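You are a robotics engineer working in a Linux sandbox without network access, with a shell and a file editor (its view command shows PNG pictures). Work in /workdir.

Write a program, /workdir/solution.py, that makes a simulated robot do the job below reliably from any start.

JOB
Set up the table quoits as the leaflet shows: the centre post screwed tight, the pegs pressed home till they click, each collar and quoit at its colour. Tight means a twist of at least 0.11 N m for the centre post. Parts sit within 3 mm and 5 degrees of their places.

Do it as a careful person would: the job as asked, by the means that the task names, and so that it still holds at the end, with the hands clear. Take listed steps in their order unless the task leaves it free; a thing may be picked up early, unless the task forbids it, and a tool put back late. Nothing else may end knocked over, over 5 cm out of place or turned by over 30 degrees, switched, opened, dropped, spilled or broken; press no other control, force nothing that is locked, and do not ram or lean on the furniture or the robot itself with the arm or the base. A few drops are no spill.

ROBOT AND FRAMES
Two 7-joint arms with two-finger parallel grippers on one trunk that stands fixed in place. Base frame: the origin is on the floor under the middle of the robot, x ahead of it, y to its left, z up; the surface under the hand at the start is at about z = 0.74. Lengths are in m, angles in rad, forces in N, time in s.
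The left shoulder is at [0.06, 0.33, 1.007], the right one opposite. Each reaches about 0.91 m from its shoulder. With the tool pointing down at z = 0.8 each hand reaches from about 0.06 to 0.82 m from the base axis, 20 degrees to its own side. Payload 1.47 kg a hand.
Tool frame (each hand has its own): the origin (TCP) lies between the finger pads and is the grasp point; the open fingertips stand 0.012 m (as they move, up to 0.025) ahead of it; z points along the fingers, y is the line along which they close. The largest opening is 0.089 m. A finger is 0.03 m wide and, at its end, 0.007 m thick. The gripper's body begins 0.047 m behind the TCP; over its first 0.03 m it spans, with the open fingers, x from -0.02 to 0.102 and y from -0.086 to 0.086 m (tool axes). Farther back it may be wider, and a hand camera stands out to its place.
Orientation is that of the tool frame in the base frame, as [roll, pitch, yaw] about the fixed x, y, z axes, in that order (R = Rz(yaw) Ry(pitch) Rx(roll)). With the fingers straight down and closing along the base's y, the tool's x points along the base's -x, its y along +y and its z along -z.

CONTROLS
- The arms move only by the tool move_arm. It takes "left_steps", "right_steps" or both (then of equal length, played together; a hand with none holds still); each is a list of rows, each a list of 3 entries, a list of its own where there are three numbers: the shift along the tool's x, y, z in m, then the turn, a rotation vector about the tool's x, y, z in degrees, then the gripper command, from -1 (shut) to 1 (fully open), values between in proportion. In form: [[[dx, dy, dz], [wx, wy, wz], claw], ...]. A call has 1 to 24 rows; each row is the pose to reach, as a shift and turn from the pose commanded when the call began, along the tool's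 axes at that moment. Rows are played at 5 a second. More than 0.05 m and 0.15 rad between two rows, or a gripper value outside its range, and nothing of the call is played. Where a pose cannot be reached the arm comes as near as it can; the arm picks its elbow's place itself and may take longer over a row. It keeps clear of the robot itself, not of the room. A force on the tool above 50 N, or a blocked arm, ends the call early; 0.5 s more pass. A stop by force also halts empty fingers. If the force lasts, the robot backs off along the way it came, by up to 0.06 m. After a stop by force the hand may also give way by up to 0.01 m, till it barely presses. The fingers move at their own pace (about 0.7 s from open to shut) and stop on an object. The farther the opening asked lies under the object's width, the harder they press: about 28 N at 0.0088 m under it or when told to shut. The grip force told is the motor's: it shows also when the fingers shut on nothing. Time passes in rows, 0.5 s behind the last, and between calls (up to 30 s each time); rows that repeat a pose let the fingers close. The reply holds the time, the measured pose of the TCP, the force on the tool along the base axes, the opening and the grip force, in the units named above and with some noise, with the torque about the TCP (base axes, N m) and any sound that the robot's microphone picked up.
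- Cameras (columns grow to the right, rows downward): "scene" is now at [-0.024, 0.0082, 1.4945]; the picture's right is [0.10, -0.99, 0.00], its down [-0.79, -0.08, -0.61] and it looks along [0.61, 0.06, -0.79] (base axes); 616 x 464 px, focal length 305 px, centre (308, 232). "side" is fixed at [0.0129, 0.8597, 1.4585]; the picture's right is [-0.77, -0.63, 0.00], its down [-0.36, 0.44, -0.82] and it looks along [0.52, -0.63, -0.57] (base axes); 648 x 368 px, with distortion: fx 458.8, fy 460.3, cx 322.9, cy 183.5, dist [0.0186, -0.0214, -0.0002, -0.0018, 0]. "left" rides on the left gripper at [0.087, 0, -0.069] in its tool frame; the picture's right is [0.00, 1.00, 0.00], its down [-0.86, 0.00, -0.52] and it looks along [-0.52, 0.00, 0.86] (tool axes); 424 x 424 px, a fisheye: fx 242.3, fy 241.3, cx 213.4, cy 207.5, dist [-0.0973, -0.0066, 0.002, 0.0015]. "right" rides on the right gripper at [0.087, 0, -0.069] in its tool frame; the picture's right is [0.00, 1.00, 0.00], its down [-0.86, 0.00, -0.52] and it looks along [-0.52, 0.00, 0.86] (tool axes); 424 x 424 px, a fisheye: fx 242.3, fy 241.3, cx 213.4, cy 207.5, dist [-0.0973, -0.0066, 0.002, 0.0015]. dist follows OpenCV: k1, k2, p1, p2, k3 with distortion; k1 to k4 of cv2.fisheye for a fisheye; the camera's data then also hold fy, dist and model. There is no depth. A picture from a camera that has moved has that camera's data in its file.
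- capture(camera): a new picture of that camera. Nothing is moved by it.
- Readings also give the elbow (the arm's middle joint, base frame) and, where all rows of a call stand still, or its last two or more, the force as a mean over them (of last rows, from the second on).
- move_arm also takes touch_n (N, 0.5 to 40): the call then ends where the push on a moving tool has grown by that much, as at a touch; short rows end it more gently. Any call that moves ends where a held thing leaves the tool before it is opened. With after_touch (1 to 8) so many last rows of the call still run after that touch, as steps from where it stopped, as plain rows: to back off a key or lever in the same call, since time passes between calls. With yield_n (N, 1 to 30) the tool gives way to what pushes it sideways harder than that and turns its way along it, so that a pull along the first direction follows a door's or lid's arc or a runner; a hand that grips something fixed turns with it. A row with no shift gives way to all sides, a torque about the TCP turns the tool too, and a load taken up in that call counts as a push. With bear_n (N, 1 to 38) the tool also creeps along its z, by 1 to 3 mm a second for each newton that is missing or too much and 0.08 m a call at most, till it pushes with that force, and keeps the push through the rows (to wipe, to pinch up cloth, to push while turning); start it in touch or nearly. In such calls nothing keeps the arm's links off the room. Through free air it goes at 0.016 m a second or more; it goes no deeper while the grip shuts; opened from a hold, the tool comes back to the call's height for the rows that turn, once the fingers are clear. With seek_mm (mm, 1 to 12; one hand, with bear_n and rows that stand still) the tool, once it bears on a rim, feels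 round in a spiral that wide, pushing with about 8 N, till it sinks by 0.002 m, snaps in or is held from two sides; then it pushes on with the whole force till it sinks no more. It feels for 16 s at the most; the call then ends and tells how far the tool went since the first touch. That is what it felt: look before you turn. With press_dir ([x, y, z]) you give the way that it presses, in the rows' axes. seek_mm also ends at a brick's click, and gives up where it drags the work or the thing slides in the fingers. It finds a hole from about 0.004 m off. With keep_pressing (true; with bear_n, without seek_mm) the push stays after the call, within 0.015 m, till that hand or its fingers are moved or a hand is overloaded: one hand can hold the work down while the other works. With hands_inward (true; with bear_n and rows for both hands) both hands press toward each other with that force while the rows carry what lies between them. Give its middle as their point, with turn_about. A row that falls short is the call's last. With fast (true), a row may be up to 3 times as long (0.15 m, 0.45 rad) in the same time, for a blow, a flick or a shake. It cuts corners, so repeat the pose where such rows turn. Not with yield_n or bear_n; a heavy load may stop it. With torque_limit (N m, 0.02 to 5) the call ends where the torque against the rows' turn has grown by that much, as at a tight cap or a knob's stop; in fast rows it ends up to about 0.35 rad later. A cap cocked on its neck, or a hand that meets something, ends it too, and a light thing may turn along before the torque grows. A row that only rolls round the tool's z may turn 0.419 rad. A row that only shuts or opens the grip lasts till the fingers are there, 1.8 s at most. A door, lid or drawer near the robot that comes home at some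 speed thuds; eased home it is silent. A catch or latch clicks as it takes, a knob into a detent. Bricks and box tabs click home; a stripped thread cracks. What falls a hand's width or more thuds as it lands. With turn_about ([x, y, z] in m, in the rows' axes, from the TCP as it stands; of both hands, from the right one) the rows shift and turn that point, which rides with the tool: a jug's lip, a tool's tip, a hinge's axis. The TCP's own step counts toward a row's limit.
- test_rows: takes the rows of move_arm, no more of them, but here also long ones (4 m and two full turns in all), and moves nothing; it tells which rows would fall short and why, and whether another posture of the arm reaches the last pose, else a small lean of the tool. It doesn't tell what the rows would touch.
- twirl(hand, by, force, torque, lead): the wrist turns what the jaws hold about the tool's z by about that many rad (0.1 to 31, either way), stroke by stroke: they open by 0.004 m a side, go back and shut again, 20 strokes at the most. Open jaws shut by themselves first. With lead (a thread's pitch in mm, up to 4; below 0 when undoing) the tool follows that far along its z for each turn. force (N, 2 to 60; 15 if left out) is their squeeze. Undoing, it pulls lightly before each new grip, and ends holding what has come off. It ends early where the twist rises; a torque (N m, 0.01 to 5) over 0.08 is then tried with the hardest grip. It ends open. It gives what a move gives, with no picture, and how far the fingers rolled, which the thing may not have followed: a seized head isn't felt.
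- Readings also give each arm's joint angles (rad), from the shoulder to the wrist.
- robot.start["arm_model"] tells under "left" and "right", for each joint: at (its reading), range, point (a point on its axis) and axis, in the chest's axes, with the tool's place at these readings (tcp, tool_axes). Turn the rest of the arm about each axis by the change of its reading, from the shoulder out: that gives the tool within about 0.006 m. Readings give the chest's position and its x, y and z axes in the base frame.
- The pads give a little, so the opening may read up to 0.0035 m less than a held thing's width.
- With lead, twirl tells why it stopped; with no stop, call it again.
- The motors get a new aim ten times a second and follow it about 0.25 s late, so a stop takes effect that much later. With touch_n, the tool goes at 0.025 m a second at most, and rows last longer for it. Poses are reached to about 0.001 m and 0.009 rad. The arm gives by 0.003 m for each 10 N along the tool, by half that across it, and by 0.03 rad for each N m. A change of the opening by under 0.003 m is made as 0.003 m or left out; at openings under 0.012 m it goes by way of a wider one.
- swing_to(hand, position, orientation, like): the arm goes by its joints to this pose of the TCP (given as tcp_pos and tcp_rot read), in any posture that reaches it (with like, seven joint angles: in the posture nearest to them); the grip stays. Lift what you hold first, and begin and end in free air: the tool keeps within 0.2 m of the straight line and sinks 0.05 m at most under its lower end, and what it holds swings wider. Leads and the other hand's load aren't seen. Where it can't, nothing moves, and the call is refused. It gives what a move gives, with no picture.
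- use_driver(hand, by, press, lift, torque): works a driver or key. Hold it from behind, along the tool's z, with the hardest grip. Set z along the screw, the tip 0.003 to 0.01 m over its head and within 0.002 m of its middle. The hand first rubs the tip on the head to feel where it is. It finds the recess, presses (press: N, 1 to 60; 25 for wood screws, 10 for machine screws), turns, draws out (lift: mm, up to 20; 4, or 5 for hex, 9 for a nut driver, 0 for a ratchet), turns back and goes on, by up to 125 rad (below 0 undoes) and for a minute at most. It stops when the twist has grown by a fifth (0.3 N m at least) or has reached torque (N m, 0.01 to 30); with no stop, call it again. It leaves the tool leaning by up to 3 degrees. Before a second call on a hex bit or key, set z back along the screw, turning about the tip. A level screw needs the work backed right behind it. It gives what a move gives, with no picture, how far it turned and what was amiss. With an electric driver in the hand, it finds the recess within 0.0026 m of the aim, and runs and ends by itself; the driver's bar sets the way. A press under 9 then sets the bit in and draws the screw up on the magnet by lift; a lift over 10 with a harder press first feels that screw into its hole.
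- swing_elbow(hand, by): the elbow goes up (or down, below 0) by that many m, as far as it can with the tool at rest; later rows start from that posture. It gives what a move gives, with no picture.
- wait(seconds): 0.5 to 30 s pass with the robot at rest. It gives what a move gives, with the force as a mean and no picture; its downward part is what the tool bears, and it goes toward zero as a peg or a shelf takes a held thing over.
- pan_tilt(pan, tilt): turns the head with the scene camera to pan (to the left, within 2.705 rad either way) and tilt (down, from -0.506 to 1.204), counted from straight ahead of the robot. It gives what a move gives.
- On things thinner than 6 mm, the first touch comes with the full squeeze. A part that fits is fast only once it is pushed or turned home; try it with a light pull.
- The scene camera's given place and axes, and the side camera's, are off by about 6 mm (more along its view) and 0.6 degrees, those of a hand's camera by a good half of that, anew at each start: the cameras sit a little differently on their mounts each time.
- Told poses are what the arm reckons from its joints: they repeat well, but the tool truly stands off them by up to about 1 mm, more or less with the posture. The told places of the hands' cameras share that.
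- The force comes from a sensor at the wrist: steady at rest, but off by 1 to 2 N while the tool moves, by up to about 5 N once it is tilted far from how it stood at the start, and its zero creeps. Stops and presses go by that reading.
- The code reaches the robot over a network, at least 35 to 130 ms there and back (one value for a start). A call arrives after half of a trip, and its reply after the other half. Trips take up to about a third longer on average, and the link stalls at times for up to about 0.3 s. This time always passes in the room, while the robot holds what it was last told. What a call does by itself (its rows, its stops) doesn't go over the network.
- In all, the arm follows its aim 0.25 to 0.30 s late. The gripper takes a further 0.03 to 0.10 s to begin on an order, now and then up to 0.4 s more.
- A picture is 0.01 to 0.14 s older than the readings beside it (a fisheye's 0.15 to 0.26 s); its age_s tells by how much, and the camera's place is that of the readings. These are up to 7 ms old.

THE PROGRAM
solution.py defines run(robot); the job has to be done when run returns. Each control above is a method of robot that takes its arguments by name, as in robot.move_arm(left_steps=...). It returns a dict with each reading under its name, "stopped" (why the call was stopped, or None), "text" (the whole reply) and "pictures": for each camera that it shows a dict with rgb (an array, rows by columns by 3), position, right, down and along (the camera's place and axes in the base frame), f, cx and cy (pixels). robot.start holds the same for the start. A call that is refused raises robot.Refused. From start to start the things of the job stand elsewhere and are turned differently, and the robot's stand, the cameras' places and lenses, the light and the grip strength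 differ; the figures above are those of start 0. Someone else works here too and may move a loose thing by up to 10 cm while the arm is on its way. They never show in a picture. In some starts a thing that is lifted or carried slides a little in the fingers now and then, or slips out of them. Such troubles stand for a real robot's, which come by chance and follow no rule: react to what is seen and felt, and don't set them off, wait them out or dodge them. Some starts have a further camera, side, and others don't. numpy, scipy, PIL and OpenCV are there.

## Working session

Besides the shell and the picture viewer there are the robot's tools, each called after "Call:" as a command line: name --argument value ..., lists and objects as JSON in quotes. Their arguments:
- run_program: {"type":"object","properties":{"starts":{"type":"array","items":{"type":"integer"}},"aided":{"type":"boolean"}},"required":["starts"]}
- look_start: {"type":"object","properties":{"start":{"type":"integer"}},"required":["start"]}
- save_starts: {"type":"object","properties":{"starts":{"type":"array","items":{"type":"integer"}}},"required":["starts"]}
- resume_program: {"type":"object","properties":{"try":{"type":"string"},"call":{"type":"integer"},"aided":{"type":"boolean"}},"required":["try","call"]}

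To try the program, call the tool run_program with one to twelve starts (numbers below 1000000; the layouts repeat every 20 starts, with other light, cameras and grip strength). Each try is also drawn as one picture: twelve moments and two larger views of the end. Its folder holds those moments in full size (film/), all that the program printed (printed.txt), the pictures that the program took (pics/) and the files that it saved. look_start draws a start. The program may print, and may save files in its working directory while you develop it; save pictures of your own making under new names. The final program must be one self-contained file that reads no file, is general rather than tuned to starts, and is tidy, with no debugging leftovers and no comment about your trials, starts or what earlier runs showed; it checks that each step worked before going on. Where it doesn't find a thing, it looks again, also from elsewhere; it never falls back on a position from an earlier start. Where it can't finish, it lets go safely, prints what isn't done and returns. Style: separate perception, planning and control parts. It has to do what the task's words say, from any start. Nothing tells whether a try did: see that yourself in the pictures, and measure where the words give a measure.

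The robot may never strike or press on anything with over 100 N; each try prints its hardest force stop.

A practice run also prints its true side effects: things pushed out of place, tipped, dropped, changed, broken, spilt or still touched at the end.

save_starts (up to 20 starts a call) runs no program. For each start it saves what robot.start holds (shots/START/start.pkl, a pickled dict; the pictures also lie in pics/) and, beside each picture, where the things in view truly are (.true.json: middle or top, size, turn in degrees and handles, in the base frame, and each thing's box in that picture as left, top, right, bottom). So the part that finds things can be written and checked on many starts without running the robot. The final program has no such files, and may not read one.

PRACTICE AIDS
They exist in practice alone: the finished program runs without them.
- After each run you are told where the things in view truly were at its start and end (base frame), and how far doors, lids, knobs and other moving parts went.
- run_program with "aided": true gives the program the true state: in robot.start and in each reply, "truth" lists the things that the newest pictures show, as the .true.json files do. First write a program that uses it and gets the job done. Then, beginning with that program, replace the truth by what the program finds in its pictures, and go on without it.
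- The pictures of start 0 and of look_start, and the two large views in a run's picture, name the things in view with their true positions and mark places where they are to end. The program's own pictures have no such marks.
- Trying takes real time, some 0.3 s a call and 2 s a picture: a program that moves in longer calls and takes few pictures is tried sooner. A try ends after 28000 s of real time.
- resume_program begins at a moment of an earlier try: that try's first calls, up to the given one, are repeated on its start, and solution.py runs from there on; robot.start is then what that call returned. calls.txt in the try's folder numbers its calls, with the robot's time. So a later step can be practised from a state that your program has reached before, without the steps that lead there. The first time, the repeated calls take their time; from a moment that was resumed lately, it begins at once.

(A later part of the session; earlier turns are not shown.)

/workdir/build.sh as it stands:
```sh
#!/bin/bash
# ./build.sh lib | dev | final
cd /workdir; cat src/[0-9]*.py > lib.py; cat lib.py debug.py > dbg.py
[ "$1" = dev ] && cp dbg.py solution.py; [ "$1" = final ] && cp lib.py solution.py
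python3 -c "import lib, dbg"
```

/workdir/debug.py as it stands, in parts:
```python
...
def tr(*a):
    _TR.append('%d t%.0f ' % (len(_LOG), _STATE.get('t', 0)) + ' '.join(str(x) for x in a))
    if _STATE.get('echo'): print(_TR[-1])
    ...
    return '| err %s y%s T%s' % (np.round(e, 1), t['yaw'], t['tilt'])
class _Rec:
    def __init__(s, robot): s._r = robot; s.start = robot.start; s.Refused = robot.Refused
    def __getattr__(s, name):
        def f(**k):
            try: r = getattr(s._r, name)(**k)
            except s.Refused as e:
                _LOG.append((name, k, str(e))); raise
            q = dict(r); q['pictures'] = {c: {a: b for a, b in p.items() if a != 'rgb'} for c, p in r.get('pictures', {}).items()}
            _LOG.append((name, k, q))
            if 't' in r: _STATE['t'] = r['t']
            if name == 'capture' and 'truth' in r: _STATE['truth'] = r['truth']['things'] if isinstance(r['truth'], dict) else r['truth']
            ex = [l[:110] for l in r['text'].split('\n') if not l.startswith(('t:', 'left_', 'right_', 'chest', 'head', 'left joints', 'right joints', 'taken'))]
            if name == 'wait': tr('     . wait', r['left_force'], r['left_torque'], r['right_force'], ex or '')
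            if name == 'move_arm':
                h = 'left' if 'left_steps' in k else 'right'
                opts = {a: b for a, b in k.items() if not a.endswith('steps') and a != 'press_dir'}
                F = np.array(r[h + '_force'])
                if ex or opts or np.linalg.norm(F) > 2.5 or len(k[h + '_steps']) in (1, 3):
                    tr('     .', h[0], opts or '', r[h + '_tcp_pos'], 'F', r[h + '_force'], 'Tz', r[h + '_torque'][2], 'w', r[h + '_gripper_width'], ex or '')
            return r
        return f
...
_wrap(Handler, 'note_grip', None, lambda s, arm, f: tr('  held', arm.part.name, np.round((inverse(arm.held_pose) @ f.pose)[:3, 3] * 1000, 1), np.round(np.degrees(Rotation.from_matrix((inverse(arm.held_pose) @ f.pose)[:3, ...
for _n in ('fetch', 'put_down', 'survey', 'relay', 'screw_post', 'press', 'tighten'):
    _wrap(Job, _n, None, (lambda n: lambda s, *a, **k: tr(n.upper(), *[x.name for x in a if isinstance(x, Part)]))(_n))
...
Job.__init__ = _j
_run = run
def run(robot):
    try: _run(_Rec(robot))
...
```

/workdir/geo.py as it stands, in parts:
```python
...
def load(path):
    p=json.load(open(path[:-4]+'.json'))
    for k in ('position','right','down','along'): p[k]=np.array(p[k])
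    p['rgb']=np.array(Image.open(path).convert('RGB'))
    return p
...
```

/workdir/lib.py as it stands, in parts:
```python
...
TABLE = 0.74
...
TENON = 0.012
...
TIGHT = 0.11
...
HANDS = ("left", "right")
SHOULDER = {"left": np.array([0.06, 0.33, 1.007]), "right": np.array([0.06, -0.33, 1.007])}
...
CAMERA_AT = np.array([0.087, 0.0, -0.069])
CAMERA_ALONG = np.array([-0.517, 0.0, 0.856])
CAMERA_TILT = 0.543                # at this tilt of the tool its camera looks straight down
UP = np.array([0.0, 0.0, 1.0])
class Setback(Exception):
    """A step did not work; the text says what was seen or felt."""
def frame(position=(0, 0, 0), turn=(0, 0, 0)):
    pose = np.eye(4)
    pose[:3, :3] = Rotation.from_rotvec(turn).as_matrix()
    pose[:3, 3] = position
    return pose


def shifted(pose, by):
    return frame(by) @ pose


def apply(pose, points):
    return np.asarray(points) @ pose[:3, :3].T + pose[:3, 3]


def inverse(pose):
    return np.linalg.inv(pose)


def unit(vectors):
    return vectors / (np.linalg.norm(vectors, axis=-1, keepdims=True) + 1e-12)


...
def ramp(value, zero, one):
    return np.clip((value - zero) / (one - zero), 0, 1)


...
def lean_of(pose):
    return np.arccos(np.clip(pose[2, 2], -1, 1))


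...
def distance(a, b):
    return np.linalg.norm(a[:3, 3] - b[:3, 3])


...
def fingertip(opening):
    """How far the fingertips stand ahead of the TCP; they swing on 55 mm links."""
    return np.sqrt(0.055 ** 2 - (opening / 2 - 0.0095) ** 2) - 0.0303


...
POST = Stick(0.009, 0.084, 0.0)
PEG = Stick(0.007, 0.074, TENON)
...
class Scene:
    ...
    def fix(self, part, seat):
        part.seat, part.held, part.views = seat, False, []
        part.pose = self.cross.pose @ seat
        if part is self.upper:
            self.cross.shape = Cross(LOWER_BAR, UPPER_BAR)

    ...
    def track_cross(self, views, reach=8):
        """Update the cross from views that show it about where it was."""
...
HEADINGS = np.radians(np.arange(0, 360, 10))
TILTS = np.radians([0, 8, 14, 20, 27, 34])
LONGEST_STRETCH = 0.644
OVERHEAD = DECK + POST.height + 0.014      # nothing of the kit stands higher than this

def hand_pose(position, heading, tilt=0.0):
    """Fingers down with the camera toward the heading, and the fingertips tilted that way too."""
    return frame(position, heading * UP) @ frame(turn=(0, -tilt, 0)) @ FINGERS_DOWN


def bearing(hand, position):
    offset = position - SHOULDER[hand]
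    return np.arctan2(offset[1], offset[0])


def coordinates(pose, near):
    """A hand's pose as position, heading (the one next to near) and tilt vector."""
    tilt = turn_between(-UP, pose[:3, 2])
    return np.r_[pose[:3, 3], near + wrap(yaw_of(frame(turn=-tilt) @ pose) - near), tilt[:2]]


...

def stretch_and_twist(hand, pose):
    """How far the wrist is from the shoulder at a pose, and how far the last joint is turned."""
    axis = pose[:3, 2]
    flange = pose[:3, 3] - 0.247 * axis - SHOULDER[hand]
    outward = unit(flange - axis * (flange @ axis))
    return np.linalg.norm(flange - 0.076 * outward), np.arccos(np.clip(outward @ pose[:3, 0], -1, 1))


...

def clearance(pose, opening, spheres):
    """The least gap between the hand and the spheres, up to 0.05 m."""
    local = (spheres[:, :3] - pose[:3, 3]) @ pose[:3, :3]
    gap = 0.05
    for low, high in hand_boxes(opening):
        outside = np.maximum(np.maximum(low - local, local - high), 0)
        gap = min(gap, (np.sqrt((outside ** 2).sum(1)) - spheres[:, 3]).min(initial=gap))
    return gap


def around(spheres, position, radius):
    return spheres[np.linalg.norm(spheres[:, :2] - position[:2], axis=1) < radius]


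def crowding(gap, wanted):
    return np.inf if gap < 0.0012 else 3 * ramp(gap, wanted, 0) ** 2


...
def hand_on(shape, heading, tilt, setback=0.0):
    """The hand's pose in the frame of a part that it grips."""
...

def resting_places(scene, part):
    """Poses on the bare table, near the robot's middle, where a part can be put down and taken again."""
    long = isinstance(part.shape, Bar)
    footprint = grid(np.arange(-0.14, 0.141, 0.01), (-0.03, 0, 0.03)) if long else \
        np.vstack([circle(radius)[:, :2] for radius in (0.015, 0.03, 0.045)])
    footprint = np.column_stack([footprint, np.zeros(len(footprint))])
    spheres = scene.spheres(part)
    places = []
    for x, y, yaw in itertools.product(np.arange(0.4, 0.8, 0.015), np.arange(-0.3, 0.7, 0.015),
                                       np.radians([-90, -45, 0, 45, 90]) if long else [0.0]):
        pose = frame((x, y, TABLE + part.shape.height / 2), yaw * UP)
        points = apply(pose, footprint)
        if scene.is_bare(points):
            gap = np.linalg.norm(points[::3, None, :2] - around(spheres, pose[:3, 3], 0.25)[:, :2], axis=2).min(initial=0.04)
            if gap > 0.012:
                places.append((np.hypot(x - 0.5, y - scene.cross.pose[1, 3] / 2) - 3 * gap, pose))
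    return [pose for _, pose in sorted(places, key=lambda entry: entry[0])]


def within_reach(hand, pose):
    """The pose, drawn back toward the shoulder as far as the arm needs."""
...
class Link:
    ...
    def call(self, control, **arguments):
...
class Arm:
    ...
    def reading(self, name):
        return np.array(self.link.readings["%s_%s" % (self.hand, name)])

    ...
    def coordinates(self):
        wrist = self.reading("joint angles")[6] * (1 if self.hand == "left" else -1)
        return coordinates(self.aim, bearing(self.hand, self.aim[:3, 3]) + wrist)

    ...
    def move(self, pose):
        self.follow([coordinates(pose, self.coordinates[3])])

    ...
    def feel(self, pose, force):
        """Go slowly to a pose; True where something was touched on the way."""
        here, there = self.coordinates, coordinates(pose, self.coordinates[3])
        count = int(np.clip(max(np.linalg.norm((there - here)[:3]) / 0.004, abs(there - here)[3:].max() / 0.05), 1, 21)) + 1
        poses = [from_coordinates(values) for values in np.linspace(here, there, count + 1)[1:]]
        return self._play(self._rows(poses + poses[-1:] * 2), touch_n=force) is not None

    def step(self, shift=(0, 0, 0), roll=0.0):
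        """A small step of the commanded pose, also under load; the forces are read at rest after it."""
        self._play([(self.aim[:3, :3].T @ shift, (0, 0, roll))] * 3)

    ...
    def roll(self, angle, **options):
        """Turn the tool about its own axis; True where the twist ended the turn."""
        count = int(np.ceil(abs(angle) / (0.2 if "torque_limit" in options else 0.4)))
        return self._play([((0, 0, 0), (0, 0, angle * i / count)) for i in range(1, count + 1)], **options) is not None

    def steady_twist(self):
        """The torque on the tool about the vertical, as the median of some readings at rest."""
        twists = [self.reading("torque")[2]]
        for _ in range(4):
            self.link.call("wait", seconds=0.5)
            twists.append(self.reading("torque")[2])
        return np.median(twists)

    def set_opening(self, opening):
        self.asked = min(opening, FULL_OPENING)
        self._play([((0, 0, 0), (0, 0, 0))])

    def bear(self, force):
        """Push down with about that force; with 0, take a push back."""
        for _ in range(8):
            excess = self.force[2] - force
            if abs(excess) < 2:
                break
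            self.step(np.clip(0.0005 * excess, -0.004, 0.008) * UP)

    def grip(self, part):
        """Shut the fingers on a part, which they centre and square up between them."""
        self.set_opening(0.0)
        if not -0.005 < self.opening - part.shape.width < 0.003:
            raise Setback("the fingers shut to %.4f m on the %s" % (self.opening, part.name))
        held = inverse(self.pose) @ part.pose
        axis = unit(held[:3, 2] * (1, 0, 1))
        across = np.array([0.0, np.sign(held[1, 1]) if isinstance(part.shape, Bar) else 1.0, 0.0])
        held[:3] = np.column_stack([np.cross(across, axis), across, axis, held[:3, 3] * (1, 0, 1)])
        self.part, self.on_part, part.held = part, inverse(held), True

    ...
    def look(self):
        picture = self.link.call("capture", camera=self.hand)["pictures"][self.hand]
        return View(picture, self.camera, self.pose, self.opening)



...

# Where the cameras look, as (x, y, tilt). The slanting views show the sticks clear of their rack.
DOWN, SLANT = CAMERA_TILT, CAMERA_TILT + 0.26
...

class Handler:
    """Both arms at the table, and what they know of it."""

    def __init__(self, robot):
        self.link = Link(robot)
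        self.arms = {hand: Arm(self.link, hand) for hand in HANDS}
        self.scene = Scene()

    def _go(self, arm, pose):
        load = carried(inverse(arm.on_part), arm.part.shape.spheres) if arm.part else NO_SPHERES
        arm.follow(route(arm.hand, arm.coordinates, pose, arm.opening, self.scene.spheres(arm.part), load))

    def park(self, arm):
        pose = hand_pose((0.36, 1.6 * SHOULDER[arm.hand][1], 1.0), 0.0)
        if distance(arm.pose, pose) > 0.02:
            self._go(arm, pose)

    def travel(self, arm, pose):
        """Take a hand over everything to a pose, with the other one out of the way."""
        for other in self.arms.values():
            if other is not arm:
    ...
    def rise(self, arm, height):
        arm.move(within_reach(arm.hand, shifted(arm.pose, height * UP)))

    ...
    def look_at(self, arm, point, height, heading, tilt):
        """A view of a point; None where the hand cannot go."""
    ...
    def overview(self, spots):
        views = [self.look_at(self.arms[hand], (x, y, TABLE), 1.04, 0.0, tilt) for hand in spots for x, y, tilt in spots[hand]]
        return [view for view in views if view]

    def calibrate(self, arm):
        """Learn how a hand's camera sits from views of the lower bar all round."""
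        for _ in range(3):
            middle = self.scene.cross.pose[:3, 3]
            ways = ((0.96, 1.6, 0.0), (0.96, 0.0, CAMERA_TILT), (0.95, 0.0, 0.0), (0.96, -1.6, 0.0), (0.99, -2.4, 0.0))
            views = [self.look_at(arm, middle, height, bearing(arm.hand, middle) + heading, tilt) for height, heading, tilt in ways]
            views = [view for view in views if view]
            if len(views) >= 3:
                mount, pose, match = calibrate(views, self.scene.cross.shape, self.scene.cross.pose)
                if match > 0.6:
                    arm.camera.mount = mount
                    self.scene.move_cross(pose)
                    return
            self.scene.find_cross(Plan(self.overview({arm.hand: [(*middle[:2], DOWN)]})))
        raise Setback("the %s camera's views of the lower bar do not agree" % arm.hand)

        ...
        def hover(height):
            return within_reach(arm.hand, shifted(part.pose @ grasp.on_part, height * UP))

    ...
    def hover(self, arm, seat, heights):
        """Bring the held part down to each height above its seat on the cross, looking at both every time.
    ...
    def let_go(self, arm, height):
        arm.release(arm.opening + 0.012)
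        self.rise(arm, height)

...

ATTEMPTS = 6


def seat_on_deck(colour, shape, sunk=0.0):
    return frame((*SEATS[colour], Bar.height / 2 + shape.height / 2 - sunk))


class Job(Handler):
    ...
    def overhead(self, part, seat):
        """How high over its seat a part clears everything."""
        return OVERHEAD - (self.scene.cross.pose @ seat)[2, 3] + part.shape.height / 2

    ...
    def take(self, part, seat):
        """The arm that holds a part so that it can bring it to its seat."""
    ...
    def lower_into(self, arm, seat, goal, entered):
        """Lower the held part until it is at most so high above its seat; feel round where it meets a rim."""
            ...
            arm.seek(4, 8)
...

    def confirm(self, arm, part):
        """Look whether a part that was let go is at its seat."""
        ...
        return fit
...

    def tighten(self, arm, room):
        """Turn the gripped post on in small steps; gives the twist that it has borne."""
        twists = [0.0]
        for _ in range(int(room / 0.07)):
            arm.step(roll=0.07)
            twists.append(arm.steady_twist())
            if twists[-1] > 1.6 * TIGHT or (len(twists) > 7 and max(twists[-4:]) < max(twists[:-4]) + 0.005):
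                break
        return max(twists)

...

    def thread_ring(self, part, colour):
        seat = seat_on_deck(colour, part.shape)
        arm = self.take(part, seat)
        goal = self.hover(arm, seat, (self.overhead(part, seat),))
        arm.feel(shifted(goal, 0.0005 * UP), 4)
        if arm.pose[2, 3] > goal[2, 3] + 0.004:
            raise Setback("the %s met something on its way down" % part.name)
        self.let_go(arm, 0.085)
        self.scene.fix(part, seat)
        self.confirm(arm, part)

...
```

```bash
cd /workdir
python3 - <<'EOF'
import re
def sub(f, a, b, n=1):
    s=open(f).read(); assert s.count(a)>=1, (f,a); open(f,'w').write(s.replace(a,b) if n==0 else s.replace(a,b,n))
P='src/40_plan.py'
s=open(P).read()
i=s.index('def stretch_and_twist'); j=s.index('def clearance')
s=s[:i]+'''def posture(hand, pose):
    """How an arm reaches a pose with its elbow up: the wrist's distance, and the twist and bend of the wrist."""
    axis = pose[:3, 2]
    flange = pose[:3, 3] - 0.247 * axis - SHOULDER[hand]
    outward = unit(flange - axis * (flange @ axis))
    wrist = flange - 0.076 * outward
    stretch = np.linalg.norm(wrist)
    dip = np.arccos(np.clip((stretch ** 2 + FOREARM ** 2 - UPPER_ARM ** 2) / (2 * stretch * FOREARM), -1, 1)) + 0.223
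    forearm = Rotation.from_rotvec(dip * unit(np.cross(UP, wrist))).apply(wrist / stretch)
    bend = np.arccos(np.clip(forearm @ axis, -1, 1)) * (1 if axis[2] < forearm[2] or axis @ unit(wrist * (1, 1, 0)) < 0.5 else -1)
    return stretch, np.arccos(np.clip(outward @ pose[:3, 0], -1, 1)), bend


def strain(hand, pose):
    """How awkward a pose is for an arm; infinite where it is out of reach or the wrist might flip over."""
    stretch, twist, bend = posture(hand, pose)
    if stretch > LONGEST_STRETCH or twist > 2.6 or bend < 0.35 or pose[0, 3] < 0.25:
        return np.inf
    return 1.5 * ramp(stretch, 0.61, LONGEST_STRETCH) ** 2 + 0.05 * twist ** 2 + ramp(twist, 2.0, 2.6) + ramp(bend, 0.65, 0.35)


'''+s[j:]
s=s.replace('stretch_and_twist(','posture(').replace('LONGEST_STRETCH = 0.644\n','UPPER_ARM, FOREARM = 0.298, 0.351\nLONGEST_STRETCH = 0.644\n')
open(P,'w').write(s)

C='src/50_control.py'
s=open(C).read()
i=s.index('    def steady_twist'); j=s.index('    def set_opening')
s=s[:i]+'''    def unwind(self, joints):
        """Bring the arm back near these joint angles, with the hand ending where it is."""
        if abs(self.reading("joint angles") - joints).max() > 1.3:
            self.link.call("swing_to", hand=self.hand, like=list(joints), position=self.reading("tcp_pos").tolist(),
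                           orientation=self.reading("tcp_rot").tolist())
            self.aim = self.pose

'''+s[j:]
i=s.index('    def bear('); j=s.index('    def grip(')
s=s[:i]+'''    def bear(self, force):
        """Push straight down with about that force; with 0, take a push back."""
        for _ in range(12):
            excess = self.force - force * UP
            if abs(excess[2]) < 2:
                break
            self.step(np.clip(excess * (0.0003, 0.0003, 0.0007), -0.006, 0.008))

'''+s[j:]
open(C,'w').write(s)

S='src/55_skills.py'
s=open(S).read()
i=s.index('# Where the cameras look'); j=s.index('class Handler')
s=s[:i]+'''# Where the cameras look, as (x, y, heading, tilt). The slanting views show the sticks clear of their rack.
DOWN, SLANT = CAMERA_TILT, CAMERA_TILT + 0.26
SURVEY = {"right": [(0.56, -0.38, 1.0, DOWN), (0.56, -0.1, -0.7, DOWN)],
          "left": [(0.6, 0.57, -0.7, DOWN), (0.52, 0.45, -0.9, SLANT), (0.62, 0.37, -1.0, DOWN),
                   (0.52, 0.3, 1.0, SLANT), (0.56, 0.13, 0.7, DOWN)]}
WIDER_SURVEY = {"right": [(0.48, -0.52, 0.7, DOWN), (0.7, -0.45, 0.7, DOWN), (0.68, -0.2, -0.7, DOWN),
                          (0.5, -0.25, -0.9, SLANT), (0.5, 0.0, -0.6, SLANT)],
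                "left": [(0.48, 0.7, -0.6, DOWN), (0.72, 0.66, -0.4, DOWN), (0.76, 0.45, -0.5, DOWN),
                         (0.66, 0.22, 0.7, DOWN), (0.45, 0.35, 1.1, DOWN)]}
PARKED_JOINTS = (-0.59, -0.4, 0.0, 2.3, 0.0, 1.23, -0.59)


'''+s[j:]
s=s.replace('''            self._go(arm, pose)

    def travel''','''            self._go(arm, pose)
            if arm.part is None:
                arm.unwind(PARKED_JOINTS)

    def travel''')
s=s.replace('''        views = [self.look_at(self.arms[hand], (x, y, TABLE), 1.04, 0.0, tilt) for hand in spots for x, y, tilt in spots[hand]]''','''        views = [self.look_at(self.arms[hand], (x, y, TABLE), 1.04, heading, tilt)
                 for hand in spots for x, y, heading, tilt in spots[hand]]''')
s=s.replace("(0.96, 0.0, CAMERA_TILT)","(0.96, 0.8, CAMERA_TILT)").replace("[(*middle[:2], DOWN)]","[(*middle[:2], 0.0, 0.3)]")
open(S,'w').write(s)

J='src/60_job.py'
s=open(J).read()
i=s.index('    def tighten('); j=s.index('    def thread_ring')
s=s[:i]+'''    def run_down(self, arm, start):
        """Turn the post with the fingers, bearing down on it so that the cross stays put; True once it gets stiff."""
        arm.set_opening(0.0)
        if abs(arm.opening - POST.width) > 0.005:
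            raise Setback("the fingers did not meet the centre post")
        arm.bear(10)
        stiff = arm.roll(STROKE, torque_limit=0.08)
        arm.bear(0)
        arm.set_opening(0.034)
        return stiff

    def tighten(self, arm, start, push):
        """Turn the post under the palm, which bears more twist than the fingers; gives the twist that it stands."""
        if not arm.feel(shifted(start, -0.04 * UP), 3):
            raise Setback("the palm did not meet the centre post")
        arm.bear(push)
        arm.roll(STROKE - 0.5, torque_limit=1.7 * TIGHT)
        arm.bear(push)
        twists = [0.0, 0.0]
        while len(twists) < 9 and min(twists[-2:]) < 2 * TIGHT:
            arm.step(roll=0.05)
            twists.append(arm.reading("torque")[2])
        arm.bear(0)
        return np.mean(twists[-2:])

    def screw_post(self):
        scene, post = self.scene, self.scene.post
        arm = min(self.arms.values(), key=lambda arm: strain(arm.hand, post.pose @ hand_on(POST, 0.0, 0.0)))
        heading = bearing(arm.hand, post.pose[:3, 3]) + STROKE / 2
        on_post = hand_on(POST, heading, 0.0)
        arm.asked = 0.04
        self.travel(arm, shifted(on_post, post.pose[:3, 3] + 0.05 * UP))
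        if not scene.track_cross([arm.look()]):
            raise Setback("the cross is not where it was")
        start = shifted(on_post, post.pose[:3, 3])

        def return_stroke():
            if arm.pose[2, 3] < start[2, 3] - 0.01:
                self.rise(arm, 0.008)
            arm.roll(arm.coordinates[3] - heading)
            arm.move(start)

        arm.move(shifted(start, 0.03 * UP))
        if arm.feel(start, 4):
            raise Setback("the fingers touched something above the centre post")
        for _ in range(5):
            stiff = self.run_down(arm, start)
            return_stroke()
            if stiff:
                break
        for push in (24, 24, 30, 30, 36, 36, 36, 36):
            if self.tighten(arm, start, push) > 1.7 * TIGHT:
                self.rise(arm, 0.08)
                return self.confirm(arm, post)
            return_stroke()
        raise Setback("the centre post does not get tight")

    def press(self, arm, deepest):
        """Push straight down until there is a click; True if there was one."""
        clicks, rest = self.link.clicks, arm.force
        for _ in range(24):
            force = arm.force - rest
            if self.link.clicks > clicks or force[2] > 42 or arm.pose[2, 3] < deepest:
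                break
            arm.step((*0.0003 * force[:2], -0.003))
        arm.bear(0)
        return self.link.clicks > clicks

    def press_home(self, peg):
        """Press on the top of a peg with the shut fingertips."""
        top = peg.pose @ frame((0, 0, PEG.height / 2))
        hand, goal = fingertip_pose(self.scene, peg, top[:3, 3])
        arm = self.arms[hand]
        arm.asked = 0.0
        self.travel(arm, shifted(goal, 0.025 * UP))
        if not arm.feel(shifted(goal, -0.003 * UP), 3):
            raise Setback("the fingertips did not meet the peg")
        clicked = self.press(arm, goal[2, 3] - 0.004)
        proud = arm.pose[2, 3] - goal[2, 3]
        self.rise(arm, 0.03)
        if not clicked and proud > 0.002:
            raise Setback("the peg does not go home")

    def insert_peg(self, colour):
        scene, seat = self.scene, seat_on_deck(colour, PEG, TENON)
        pegs = [peg for peg in scene.pegs if peg.seat is None]
        part = min(pegs, key=lambda peg: (not peg.held, peg.pose is None or distance(peg.pose, scene.cross.pose)))
        arm = self.take(part, seat)
        goal = self.hover(arm, seat, (self.overhead(part, seat), TENON + 0.008))
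        self.lower_into(arm, seat, goal, TENON - 0.0015)
        clicked = self.press(arm, goal[2, 3] - 0.004)
        self.let_go(arm, 0.06)
        scene.fix(part, seat)
        self.confirm(arm, part)
        if not clicked:
            self.press_home(part)

'''+s[j:]
s=s.replace("ATTEMPTS = 6\n","ATTEMPTS = 6\nSTROKE = 4.6                       # how far the wrist turns the post at a time\n")
open(J,'w').write(s)
sub(P,'def resting_places','''def fingertip_pose(scene, part, point):
    """The hand, and its pose, that best presses down on a point of a part with the shut fingertips."""
    spheres = around(scene.spheres(part), point, 0.3)
    options = []
    for hand, heading, tilt in itertools.product(HANDS, HEADINGS, TILTS):
        pose = hand_pose(point, heading, tilt) @ frame((0.004, 0, -fingertip(0.0)))
        cost = strain(hand, shifted(pose, 0.025 * UP)) + 3 * tilt
        if np.isfinite(cost):
            options.append((cost + crowding(clearance(pose, 0.0, spheres), 0.02), hand, pose))
    return min(options, key=lambda option: option[0])[1:]


def resting_places''')
EOF
./build.sh lib && python3 - <<'EOF'
from lib import *
np.set_printoptions(precision=2,suppress=True)
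sc=Scene()
for S in (SURVEY,WIDER_SURVEY):
  for h in S:
    for x,y,hd,t in S[h]:
        turned = hand_pose((0, 0, 0), hd, t); along = turned[:3, :3] @ CAMERA_ALONG; point=np.array([x,y,TABLE])
        pose = within_reach(h, shifted(turned, point + along * (1.04 - point[2]) / along[2] - turned[:3, :3] @ CAMERA_AT))
        print(h,x,y,hd,t,pose[:3,3],apply(pose,CAMERA_AT),np.array(posture(h,pose)),strain(h,pose))
EOF
```

```text
right 0.56 -0.38 1.0 0.543 [ 0.54 -0.41  0.94] [ 0.56 -0.38  1.04] [0.4  1.3  0.93] 0.0842022465264961
right 0.56 -0.1 -0.7 0.543 [ 0.53 -0.08  0.94] [ 0.56 -0.1   1.04] [0.45 1.31 0.96] 0.08635040819121316
left 0.6 0.57 -0.7 0.543 [0.57 0.59 0.94] [0.6  0.57 1.04] [0.48 1.29 0.98] 0.08363267292639244
left 0.52 0.45 -0.9 0.803 [0.46 0.52 0.93] [0.47 0.51 1.04] [0.38 1.54 1.16] 0.11812007980882172
left 0.62 0.37 -1.0 0.543 [0.6  0.4  0.94] [0.62 0.37 1.04] [0.45 1.26 0.92] 0.07890235297418147
left 0.52 0.3 1.0 0.803 [0.47 0.22 0.93] [0.48 0.23 1.04] [0.34 1.48 1.1 ] 0.10960786400049344
left 0.56 0.13 0.7 0.543 [0.53 0.11 0.94] [0.56 0.13 1.04] [0.43 1.27 0.92] 0.08067727230763799
right 0.48 -0.52 0.7 0.543 [ 0.45 -0.54  0.94] [ 0.48 -0.52  1.04] [0.37 1.33 0.95] 0.08897609244201088
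right 0.7 -0.45 0.7 0.543 [ 0.67 -0.47  0.94] [ 0.7  -0.45  1.04] [0.5  1.06 0.83] 0.05609167617450303
right 0.68 -0.2 -0.7 0.543 [ 0.65 -0.18  0.94] [ 0.68 -0.2   1.04] [0.49 1.08 0.84] 0.05868479521880963
right 0.5 -0.25 -0.9 0.803 [ 0.44 -0.18  0.93] [ 0.45 -0.19  1.04] [0.34 1.5  1.13] 0.11255331266431251
right 0.5 0.0 -0.6 0.803 [0.43 0.05 0.93] [0.43 0.05 1.04] [0.46 1.56 1.22] 0.12210830492794578
left 0.48 0.7 -0.6 0.543 [0.45 0.72 0.94] [0.48 0.7  1.04] [0.49 1.48 1.11] 0.10988405911963706
left 0.72 0.66 -0.4 0.543 [0.68 0.68 0.94] [0.72 0.66 1.04] [0.58 1.03 0.94] 0.052547293797396324
left 0.76 0.45 -0.5 0.543 [0.73 0.47 0.94] [0.76 0.45 1.04] [0.53 0.83 0.72] 0.0340788415468859
left 0.66 0.22 0.7 0.543 [0.63 0.2  0.94] [0.66 0.22 1.04] [0.46 1.06 0.8 ] 0.056420177432245755
left 0.45 0.35 1.1 0.543 [0.43 0.32 0.94] [0.45 0.35 1.04] [0.3  1.29 0.96] 0.0834776214188136
```

```bash
cd /workdir && python3 - <<'EOF'
s=open('debug.py').read()
s=s.replace("""            if name == 'wait':""","""            if name == 'move_arm' and 'truth' in r and 'job' in _STATE: _slide(r)
            if name == 'wait':""")
s=s.replace("""class _Rec:""","""def _slide(r):
    T = r['truth']['things'] if isinstance(r['truth'], dict) else r['truth']
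    for h, arm in _STATE['job'].arms.items():
        if arm.part is None: _STATE.pop('in' + h, None); continue
        P = frame(r[h + '_tcp_pos']); P[:3, :3] = Rotation.from_euler('xyz', r[h + '_tcp_rot']).as_matrix()
        key = {'upper bar': 'upper cross'}.get(arm.part.name, arm.part.name)
        c = [t for t in T if key in t['name'] and np.linalg.norm(np.array(t['centre']) - P[:3, 3]) < 0.08]
        if not c: continue
        t = min(c, key=lambda t: np.linalg.norm(np.array(t['centre']) - P[:3, 3]))
        e = (apply(inverse(P), t['centre']) - inverse(arm.on_part)[:3, 3]) * 1000
        now = np.r_[e, t['tilt'] - np.degrees(lean_of(P @ inverse(arm.on_part)))]
        if 'in' + h not in _STATE or abs(now - _STATE['in' + h]).max() > 1.6:
            tr('  INHAND' if 'in' + h not in _STATE else '  SLIDE', arm.part.name, np.round(now, 1), 'F', r[h + '_force']); _STATE['in' + h] = now
class _Rec:""")
s=s.replace("'press', 'tighten'):","'press', 'tighten', 'press_home'):")
s=s.replace("""_run = run
""","""ATTEMPTS = 3
_P0 = Job.persist
def _p(self, *a):
    try: _P0(self, *a)
    except Setback:
        if self.scene.post.seat is None or any(arm.part for arm in self.arms.values()): raise
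Job.persist = _p
_run = run
""")
s=s.replace("if name == 'wait':","if name == 'swing_to': tr('     . swing', k['hand'], r[k['hand'] + '_joint angles'], ex or '')\n            if name == 'wait':")
open('debug.py','w').write(s)
EOF
./build.sh dev
```

```text
(no output)
```

Call:
run_program --starts '[0,31]' --aided true

```text
start 0: the program ran to its end; ended at 849 s after 455 calls; force stops 0; side effects: collar yellow is still touched; picture: runs/019_start0/film.png
truly, at the start (base frame, m): lower cross bar middle [0.605, 0.05, 0.757], turned -90.0 degrees; upper cross bar middle [0.455, 0.388, 0.758], turned -94.0 degrees; red collar middle [0.564, 0.319, 0.754], turned -171.0 degrees; red quoit middle [0.658, -0.381, 0.753], turned -100.0 degrees; blue collar middle [0.607, 0.594, 0.746], turned -118.0 degrees; blue quoit middle [0.475, -0.209, 0.753], turned -51.0 degrees; yellow collar middle [0.543, 0.254, 0.754], turned -88.0 degrees; yellow quoit middle [0.592, -0.266, 0.753], turned -66.0 degrees; green collar middle [0.54, 0.362, 0.754], turned -88.0 degrees; green quoit middle [0.43, -0.323, 0.751], turned -94.0 degrees; white collar middle [0.538, 0.416, 0.754], turned -88.0 degrees; white quoit middle [0.557, -0.188, 0.753], turned -66.0 degrees; centre post middle [0.627, 0.259, 0.79], turned -88.0 degrees; peg middle [0.622, 0.464, 0.788], turned -88.0 degrees; peg middle [0.623, 0.414, 0.788], turned -88.0 degrees; peg middle [0.625, 0.364, 0.788], turned -88.0 degrees
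truly, at the end (base frame, m): lower cross bar middle [0.596, 0.057, 0.757], turned -93.0 degrees; upper cross bar middle [0.596, 0.056, 0.75], turned -3.0 degrees; red collar middle [0.601, 0.146, 0.767], turned 178.0 degrees; red quoit middle [0.658, -0.381, 0.753], turned -100.0 degrees; blue collar middle [0.592, -0.033, 0.767], turned 179.0 degrees; blue quoit middle [0.475, -0.209, 0.753], turned -51.0 degrees; yellow collar middle [0.506, 0.062, 0.814], turned -100.0 degrees; yellow quoit middle [0.592, -0.266, 0.753], turned -66.0 degrees; green collar middle [0.686, 0.052, 0.766], turned -101.0 degrees; green quoit middle [0.43, -0.323, 0.751], turned -94.0 degrees; white collar middle [0.538, 0.416, 0.754], turned -88.0 degrees; white quoit middle [0.557, -0.188, 0.753], turned -66.0 degrees; centre post middle [0.596, 0.057, 0.802], turned -132.0 degrees; peg middle [0.622, 0.464, 0.788], turned -88.0 degrees; peg middle [0.506, 0.062, 0.785], turned -132.0 degrees; peg middle [0.686, 0.052, 0.785], turned 160.0 degrees
Setback: the peg is not in sight.
Setback: the peg is not in sight.
Setback: the peg is not in sight.
Setback: the yellow collar met something on its way down.
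Setback: the yellow collar met something on its way down.
Setback: the yellow collar met something on its way down.
Traceback (most recent call last):
  File "solution.py", line 1748, in run
    try: _run(_Rec(robot))
         ~~~~^^^^^^^^^^^^^
  File "solution.py", line 1654, in run
    Job(robot).work()
    ~~~~~~~~~~~~~~~^^
  File "solution.py", line 1648, in work
    self.persist(lambda: self.thread_ring(part, colour), [part])
    ~~~~~~~~~~~~^^^^^^^^^^^^^^^^^^^^^^^^^^^^^^^^^^^^^^^^^^^^^^^^
  File "solution.py", line 1742, in _p
    try: _P0(self, *a)
         ~~~^^^^^^^^^^
  File "solution.py", line 1636, in persist
    raise Setback("it failed %d times" % ATTEMPTS)
<run_path>.Setback: it failed 3 times

calls 455 t 849.1 cpu 73

start 31: the program ran to its end; ended at 509 s after 266 calls; force stops 0; side effects: quoit peg3 is still touched; quoit post does not stay where it was left; quoit cross does not stay where it was left; picture: runs/019_start31/film.png
truly, at the start (base frame, m): lower cross bar middle [0.655, 0.1, 0.757], turned -90.0 degrees; upper cross bar middle [0.534, 0.442, 0.758], turned 115.0 degrees; red collar middle [0.65, 0.355, 0.754], turned 80.0 degrees; red quoit middle [0.643, -0.345, 0.753], turned -42.0 degrees; blue collar middle [0.733, 0.609, 0.746], turned 179.0 degrees; blue quoit middle [0.453, -0.132, 0.752], turned 103.0 degrees; yellow collar middle [0.675, 0.286, 0.754], turned -104.0 degrees; yellow quoit middle [0.649, -0.237, 0.753], turned -63.0 degrees; green collar middle [0.632, 0.407, 0.754], turned -89.0 degrees; green quoit middle [0.497, -0.283, 0.753], turned -173.0 degrees; white collar middle [0.649, 0.458, 0.754], turned -34.0 degrees; white quoit middle [0.607, -0.151, 0.753], turned -79.0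 degrees; centre post middle [0.719, 0.304, 0.79], turned -89.0 degrees; peg middle [0.714, 0.509, 0.788], turned -89.0 degrees; peg middle [0.715, 0.459, 0.788], turned -89.0 degrees; peg middle [0.717, 0.409, 0.788], turned -89.0 degrees
truly, at the end (base frame, m): lower cross bar middle [0.4, 0.328, 0.824], turned 23.0 degrees; upper cross bar middle [0.403, 0.334, 0.82], turned 141.0 degrees; red collar middle [0.665, 0.313, 0.754], turned 120.0 degrees; red quoit middle [0.643, -0.345, 0.753], turned -42.0 degrees; blue collar middle [0.755, 0.593, 0.746], turned 155.0 degrees; blue quoit middle [0.453, -0.132, 0.752], turned 103.0 degrees; yellow collar middle [0.674, 0.274, 0.754], turned -109.0 degrees; yellow quoit middle [0.649, -0.237, 0.753], turned -63.0 degrees; green collar middle [0.604, 0.346, 0.754], turned 157.0 degrees; green quoit middle [0.497, -0.283, 0.753], turned -173.0 degrees; white collar middle [0.637, 0.243, 0.746], turned 5.0 degrees; white quoit middle [0.607, -0.151, 0.753], turned -79.0 degrees; centre post middle [0.382, 0.294, 0.846], turned -9.0 degrees; peg middle [0.734, 0.488, 0.79], turned -86.0 degrees; peg middle [0.727, 0.443, 0.788], turned -104.0 degrees; peg middle [0.725, 0.392, 0.788], turned -100.0 degrees
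Setback: the left arm fell short by 0.006 m.
Setback: the cross is not where it was.
Setback: the cross is not in sight.
Traceback (most recent call last):
  File "solution.py", line 1748, in run
    try: _run(_Rec(robot))
         ~~~~^^^^^^^^^^^^^
  File "solution.py", line 1654, in run
    Job(robot).work()
    ~~~~~~~~~~~~~~~^^
  File "solution.py", line 1645, in work
    self.persist(lambda: self.insert_peg(colour), scene.pegs)
    ~~~~~~~~~~~~^^^^^^^^^^^^^^^^^^^^^^^^^^^^^^^^^^^^^^^^^^^^^
  File "solution.py", line 1742, in _p
    try: _P0(self, *a)
         ~~~^^^^^^^^^^
  File "solution.py", line 1636, in persist
    raise Setback("it failed %d times" % ATTEMPTS)
<run_path>.Setback: it failed 3 times

calls 266 t 508.8 cpu 45
```

```bash
cd /workdir && grep -v '   \. \|found\|transfer' runs/019_start31/trace.txt | cut -c1-170 | sed -n '1,200p' | tail -48; grep -n -A28 'PRESS' runs/019_start31/trace.txt | cut -c1-200 | head -50
```

```text
65 t138   seated upper bar [ 0.6  0.  -0.2] l0.2 m0.95/182 | err [ 1.4 -0.6 -0.2] y0.0 T0
65 t138 FETCH centre post
67 t141   track centre post True [0.72   0.3037 0.7901] y-0.0 l0.1 m0.98/435 3 | err [ 1.  -0.3  0.1] y-89.0 T0
70 t144   track centre post True [0.7199 0.3038 0.79  ] y-0.0 l0.1 m0.99/435 3 | err [ 0.9 -0.2  0. ] y-89.0 T0
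74 t150   INHAND centre post [-0.4  0.4  0.4 -0.1] F [-0.3, -0.2, -0.1]
76 t155   held centre post [-0.8  0.1 -0.4] [-0.  -0.7  0. ] m0.96/73 nominal | err [ 0.6 -0.7  0.1] y-108.0 T0 at [ 0.66  0.1   0.9  -0.35 -0.   -0.  ]
76 t155   cross True [0.6579 0.0979 0.75  ] y0.0 l0.0 m0.95/362 | err [ 0.9 -0.1 -0. ] y-90.0 T0
78 t157   held centre post [-0.6  0.  -0.2] [-0.  -0.6 -0. ] m0.89/73 nominal | err [ 0.1 -0.8 -0.2] y-108.0 T0 at [ 0.66  0.1   0.85 -0.35 -0.   -0.  ]
78 t157   cross True [0.6578 0.0977 0.75  ] y0.1 l0.0 m0.95/348 | err [ 0.8 -0.3 -0. ] y-90.0 T0
85 t165   cross True [0.6584 0.0981 0.75  ] y0.1 l0.0 m0.97/344 | err [ 1.4  0.1 -0. ] y-90.0 T0
85 t165   seated centre post [-0.  -0.   3.3] l0.5 m0.92/146 | err [ 1.4  0.1 -0.7] y-109.0 T0
85 t165 SCREW_POST
88 t171   cross True [0.6586 0.0979 0.75  ] y0.1 l0.0 m0.85/377 | err [ 1.6 -0.1 -0. ] y-90.0 T0
126 t251 TIGHTEN
147 t281 TIGHTEN
168 t306   cross True [0.6601 0.0981 0.75  ] y-2.7 l0.0 m0.88/411 | err [ 1.1  0.1 -0. ] y-93.0 T0
168 t306   seated centre post [0.1 0.2 0.2] l0.3 m0.61/146 | err [1.2 0.3 0.2] y-127.0 T0
168 t306 FETCH peg
170 t309   track peg True [0.7186 0.3585 0.7891] y0.0 l0.3 m0.94/278 3 | err [  1.6 -50.5   1.1] y-89.0 T0
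173 t312   track peg True [0.7189 0.3587 0.7898] y-0.0 l0.3 m0.94/279 3 | err [  1.9 -50.3   1.8] y-89.0 T0
177 t318   INHAND peg [ 36.9 -33.8  22.3  -0.4] F [0.3, -0.7, 0.1]
179 t324   held peg [-1.3  0.  -0.5] [ 0.  -0.8 -0. ] m0.81/31 nominal | err [ -61.3 -400.8  106. ] y-89.0 T0 at [ 0.66  0.01  0.92 -0.57 -0.   -0.  ]
179 t324   cross True [0.6595 0.098  0.75  ] y-2.7 l0.0 m0.90/330 | err [ 0.5 -0.  -0. ] y-93.0 T0
181 t326   held peg [-1.5  0.  -0.5] [-0.  -0.1 -0. ] m0.84/31 nominal | err [ -62.3 -401.2   16.5] y-89.0 T0 at [ 0.66  0.01  0.83 -0.57 -0.   -0.  ]
181 t326   cross True [0.6597 0.0982 0.75  ] y-2.7 l0.0 m0.91/290 | err [ 0.7  0.2 -0. ] y-93.0 T0
186 t349 PRESS
197 t362 SETBACK the left arm fell short by 0.006 m
198 t364 SURVEY
215 t398   cross True [0.6633 0.0993 0.75  ] y-6.1 l0.0 m0.89/378 | err [ 1.3 -0.7 -0. ] y-96.0 T0
215 t398   dt 3.1
215 t398   leaflet [ 0.8112 -0.0992  0.74  ] [0.935  0.3664 1.02  ] trays 0.142
215 t398 FETCH peg
217 t410   track peg True [0.6547 0.0093 0.7871] y-0.0 l0.1 m0.94/283 3 | err [ -62.3 -399.7   -0.9] y-89.0 T0
220 t413   track peg True [0.6548 0.0093 0.7879] y-0.0 l0.2 m0.98/279 3 | err [ -62.2 -399.7   -0.1] y-89.0 T0
226 t421   held peg [ 2.2 -0.1 -0.3] [-0.  -3.5  0. ] m0.73/30 nominal | err [ -62.8 -399.1  107.5] y-89.0 T0 at [ 0.65  0.01  0.92 -0.45  0.    0.  ]
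226 t421   cross False [0.6633 0.0993 0.75  ] y-6.1 l0.0 m0.02/345 | err [   8.3   -1.7 -100. ] y-92.0 T5
226 t421 SETBACK the cross is not where it was
226 t421 SURVEY
243 t457   cross False [0.575  0.5975 0.75  ] y-40.0 l0.0 m0.06/297 | err [ 92.  491.5 -77. ] y14.0 T40
243 t457   cross False [0.59   0.6325 0.75  ] y-16.0 l0.0 m0.05/335 | err [107.  526.5 -77. ] y14.0 T40
243 t457   cross False [0.6025 0.6675 0.75  ] y4.0 l0.0 m0.07/250 | err [119.5 561.5 -77. ] y14.0 T40
243 t457   cross False [0.7225 0.4875 0.75  ] y180.0 l0.0 m0.07/349 | err [239.5 381.5 -77. ] y14.0 T40
243 t457   dt 3.0
266 t509   cross False [0.725 0.49  0.75 ] y180.0 l0.0 m0.10/354 | err [325. 162. -67.] y23.0 T60
266 t509   dt 6.0
266 t509   leaflet [ 0.8157 -0.1415  0.74  ] [0.9395 0.324  1.02  ] trays 0.141
266 t509 SETBACK the cross is not in sight
266 t509 SETBACK it failed 3 times
148:186 t349 PRESS
149-187 t350      . l  [0.6561, 0.0082, 0.8119] F [-2.0, 0.7, 11.6] Tz 0.02 w 0.0139 
150-188 t351      . l  [0.6562, 0.0081, 0.8119] F [-3.1, 1.3, 14.5] Tz 0.01 w 0.0139 
151-189 t352      . l  [0.6561, 0.0082, 0.8119] F [-2.2, 0.7, 17.8] Tz 0.0 w 0.0139 
152-190 t353      . l  [0.6563, 0.008, 0.8117] F [-3.8, 1.7, 21.7] Tz 0.01 w 0.0139 
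153-191 t354      . l  [0.6565, 0.0079, 0.8115] F [-3.4, 1.4, 24.7] Tz 0.01 w 0.0139 
154-192 t356      . l  [0.6549, 0.009, 0.801] F [0.0, -0.7, 15.6] Tz 0.0 w 0.0136 ['heard: snap']
155-193 t357      . l  [0.6537, 0.0094, 0.8011] F [1.8, -1.8, 5.5] Tz -0.03 w 0.0136 
156-194 t358      . l  [0.6532, 0.0098, 0.8011] F [1.2, -1.7, 2.2] Tz -0.03 w 0.0136 
157-195 t359      . l  [0.6534, 0.01, 0.8015] F [-0.4, -0.5, -1.0] Tz 0.0 w 0.0136 
158-196 t361      . l  [0.6535, 0.01, 0.8017] F [-0.2, -0.5, 0.1] Tz 0.0 w 0.0255 
159-197 t362 SETBACK the left arm fell short by 0.006 m
160-198 t364 SURVEY
161-200 t371      . swing left [-0.56, -0.393, -0.021, 2.332, -0.009, 1.203, -0.585] 
162-215 t398   cross True [0.6633 0.0993 0.75  ] y-6.1 l0.0 m0.89/378 | err [ 1.3 -0.7 -0. ] y-96.0 T0
163-215 t398   found peg [0.7174 0.4086 0.7884] y0.0 l0.1
164-215 t398   found peg [0.7161 0.4586 0.7886] y0.0 l0.1
165-215 t398   found peg [0.6542 0.0086 0.7872] y-0.0 l0.0
166-215 t398   found peg [0.7151 0.5084 0.7885] y0.0 l0.0
167-215 t398   found green collar [0.6325 0.4069 0.7545] y-0.0 l0.0
168-215 t398   found red collar [0.6511 0.3547 0.7545] y0.1 l0.0
169-215 t398   found blue collar [0.7331 0.6084 0.7465] y0.0 l0.0
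170-215 t398   found yellow collar [0.6759 0.2854 0.7545] y0.3 l0.0
171-215 t398   found white collar [0.6502 0.458  0.7545] y0.0 l0.0
172-215 t398   found green quoit [ 0.4977 -0.2848  0.7535] y-0.0 l0.0
173-215 t398   found red quoit [ 0.6434 -0.3466  0.7535] y0.0 l0.0
174-215 t398   found blue quoit [ 0.454  -0.1332  0.7523] y0.8 l13.6
175-215 t398   found yellow quoit [ 0.6502 -0.2386  0.7535] y-0.0 l0.0
176-215 t398   found white quoit [ 0.609  -0.1524  0.7535] y0.0 l0.0
```

View /workdir/runs/019_start31/film.png

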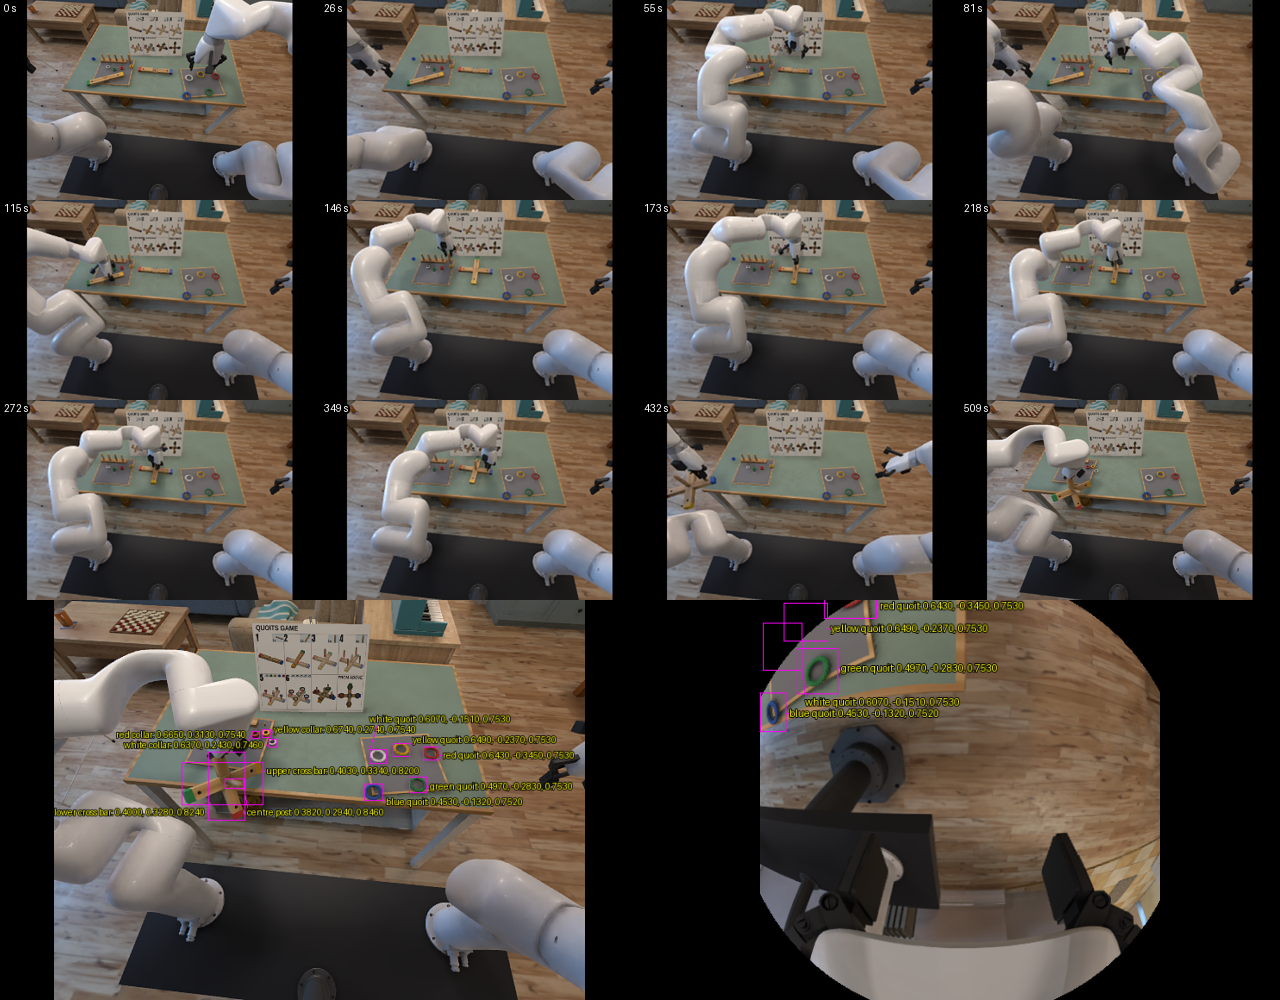

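```bash
cd /workdir && sed -n '/^125 /,/^187 /p' runs/019_start31/trace.txt | grep '   \. \|TIGHT' | cut -c1-260 | awk 'NR>14'; python3 - <<'EOF'
import pickle, numpy as np
s,L=pickle.load(open('runs/019_start31/log.pkl','rb'))
for i in (183,184,185,195,196):
    n,k,r=L[i]; print(i+1,n,{a:b for a,b in k.items() if 'steps' not in a},np.round(k['left_steps'][-1][0],4),r['left_tcp_pos'],r['left_force'],[l for l in r['text'].split('\n') if not l.startswith(('left_','right_','chest','head','t:','left j','right j'))])
EOF
```

```text
184 move_arm {} [ 0.0002  0.0001 -0.0001] [0.6553, 0.0085, 0.8261] [-0.1, -0.3, 0.1] []
185 move_arm {'touch_n': 4} [-0.      0.      0.0219] [0.6555, 0.0082, 0.817] [-0.1, -0.3, 0.2] ["stopped in row 5 (left hand): the force on the tool changed by as much as was asked; the commanded pose now lies on the row's line, as far along as the tool got"]
186 move_arm {'bear_n': 8, 'seek_mm': 4, 'press_dir': [-0.0019999986666669337, -0.0005926523697927386, 0.9999978243818844]} [0. 0. 0.] [0.656, 0.0083, 0.812] [-1.2, 0.2, 7.7] ['the left tool went since the first touch: [0.0002, 0.0004, -0.0044]']
196 move_arm {} [0. 0. 0.] [0.6535, 0.01, 0.8017] [-0.2, -0.5, 0.1] []
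197 move_arm {} [-0.0011 -0.0008 -0.0543] [0.6528, 0.0104, 0.8561] [0.0, -0.3, -0.2] []
```

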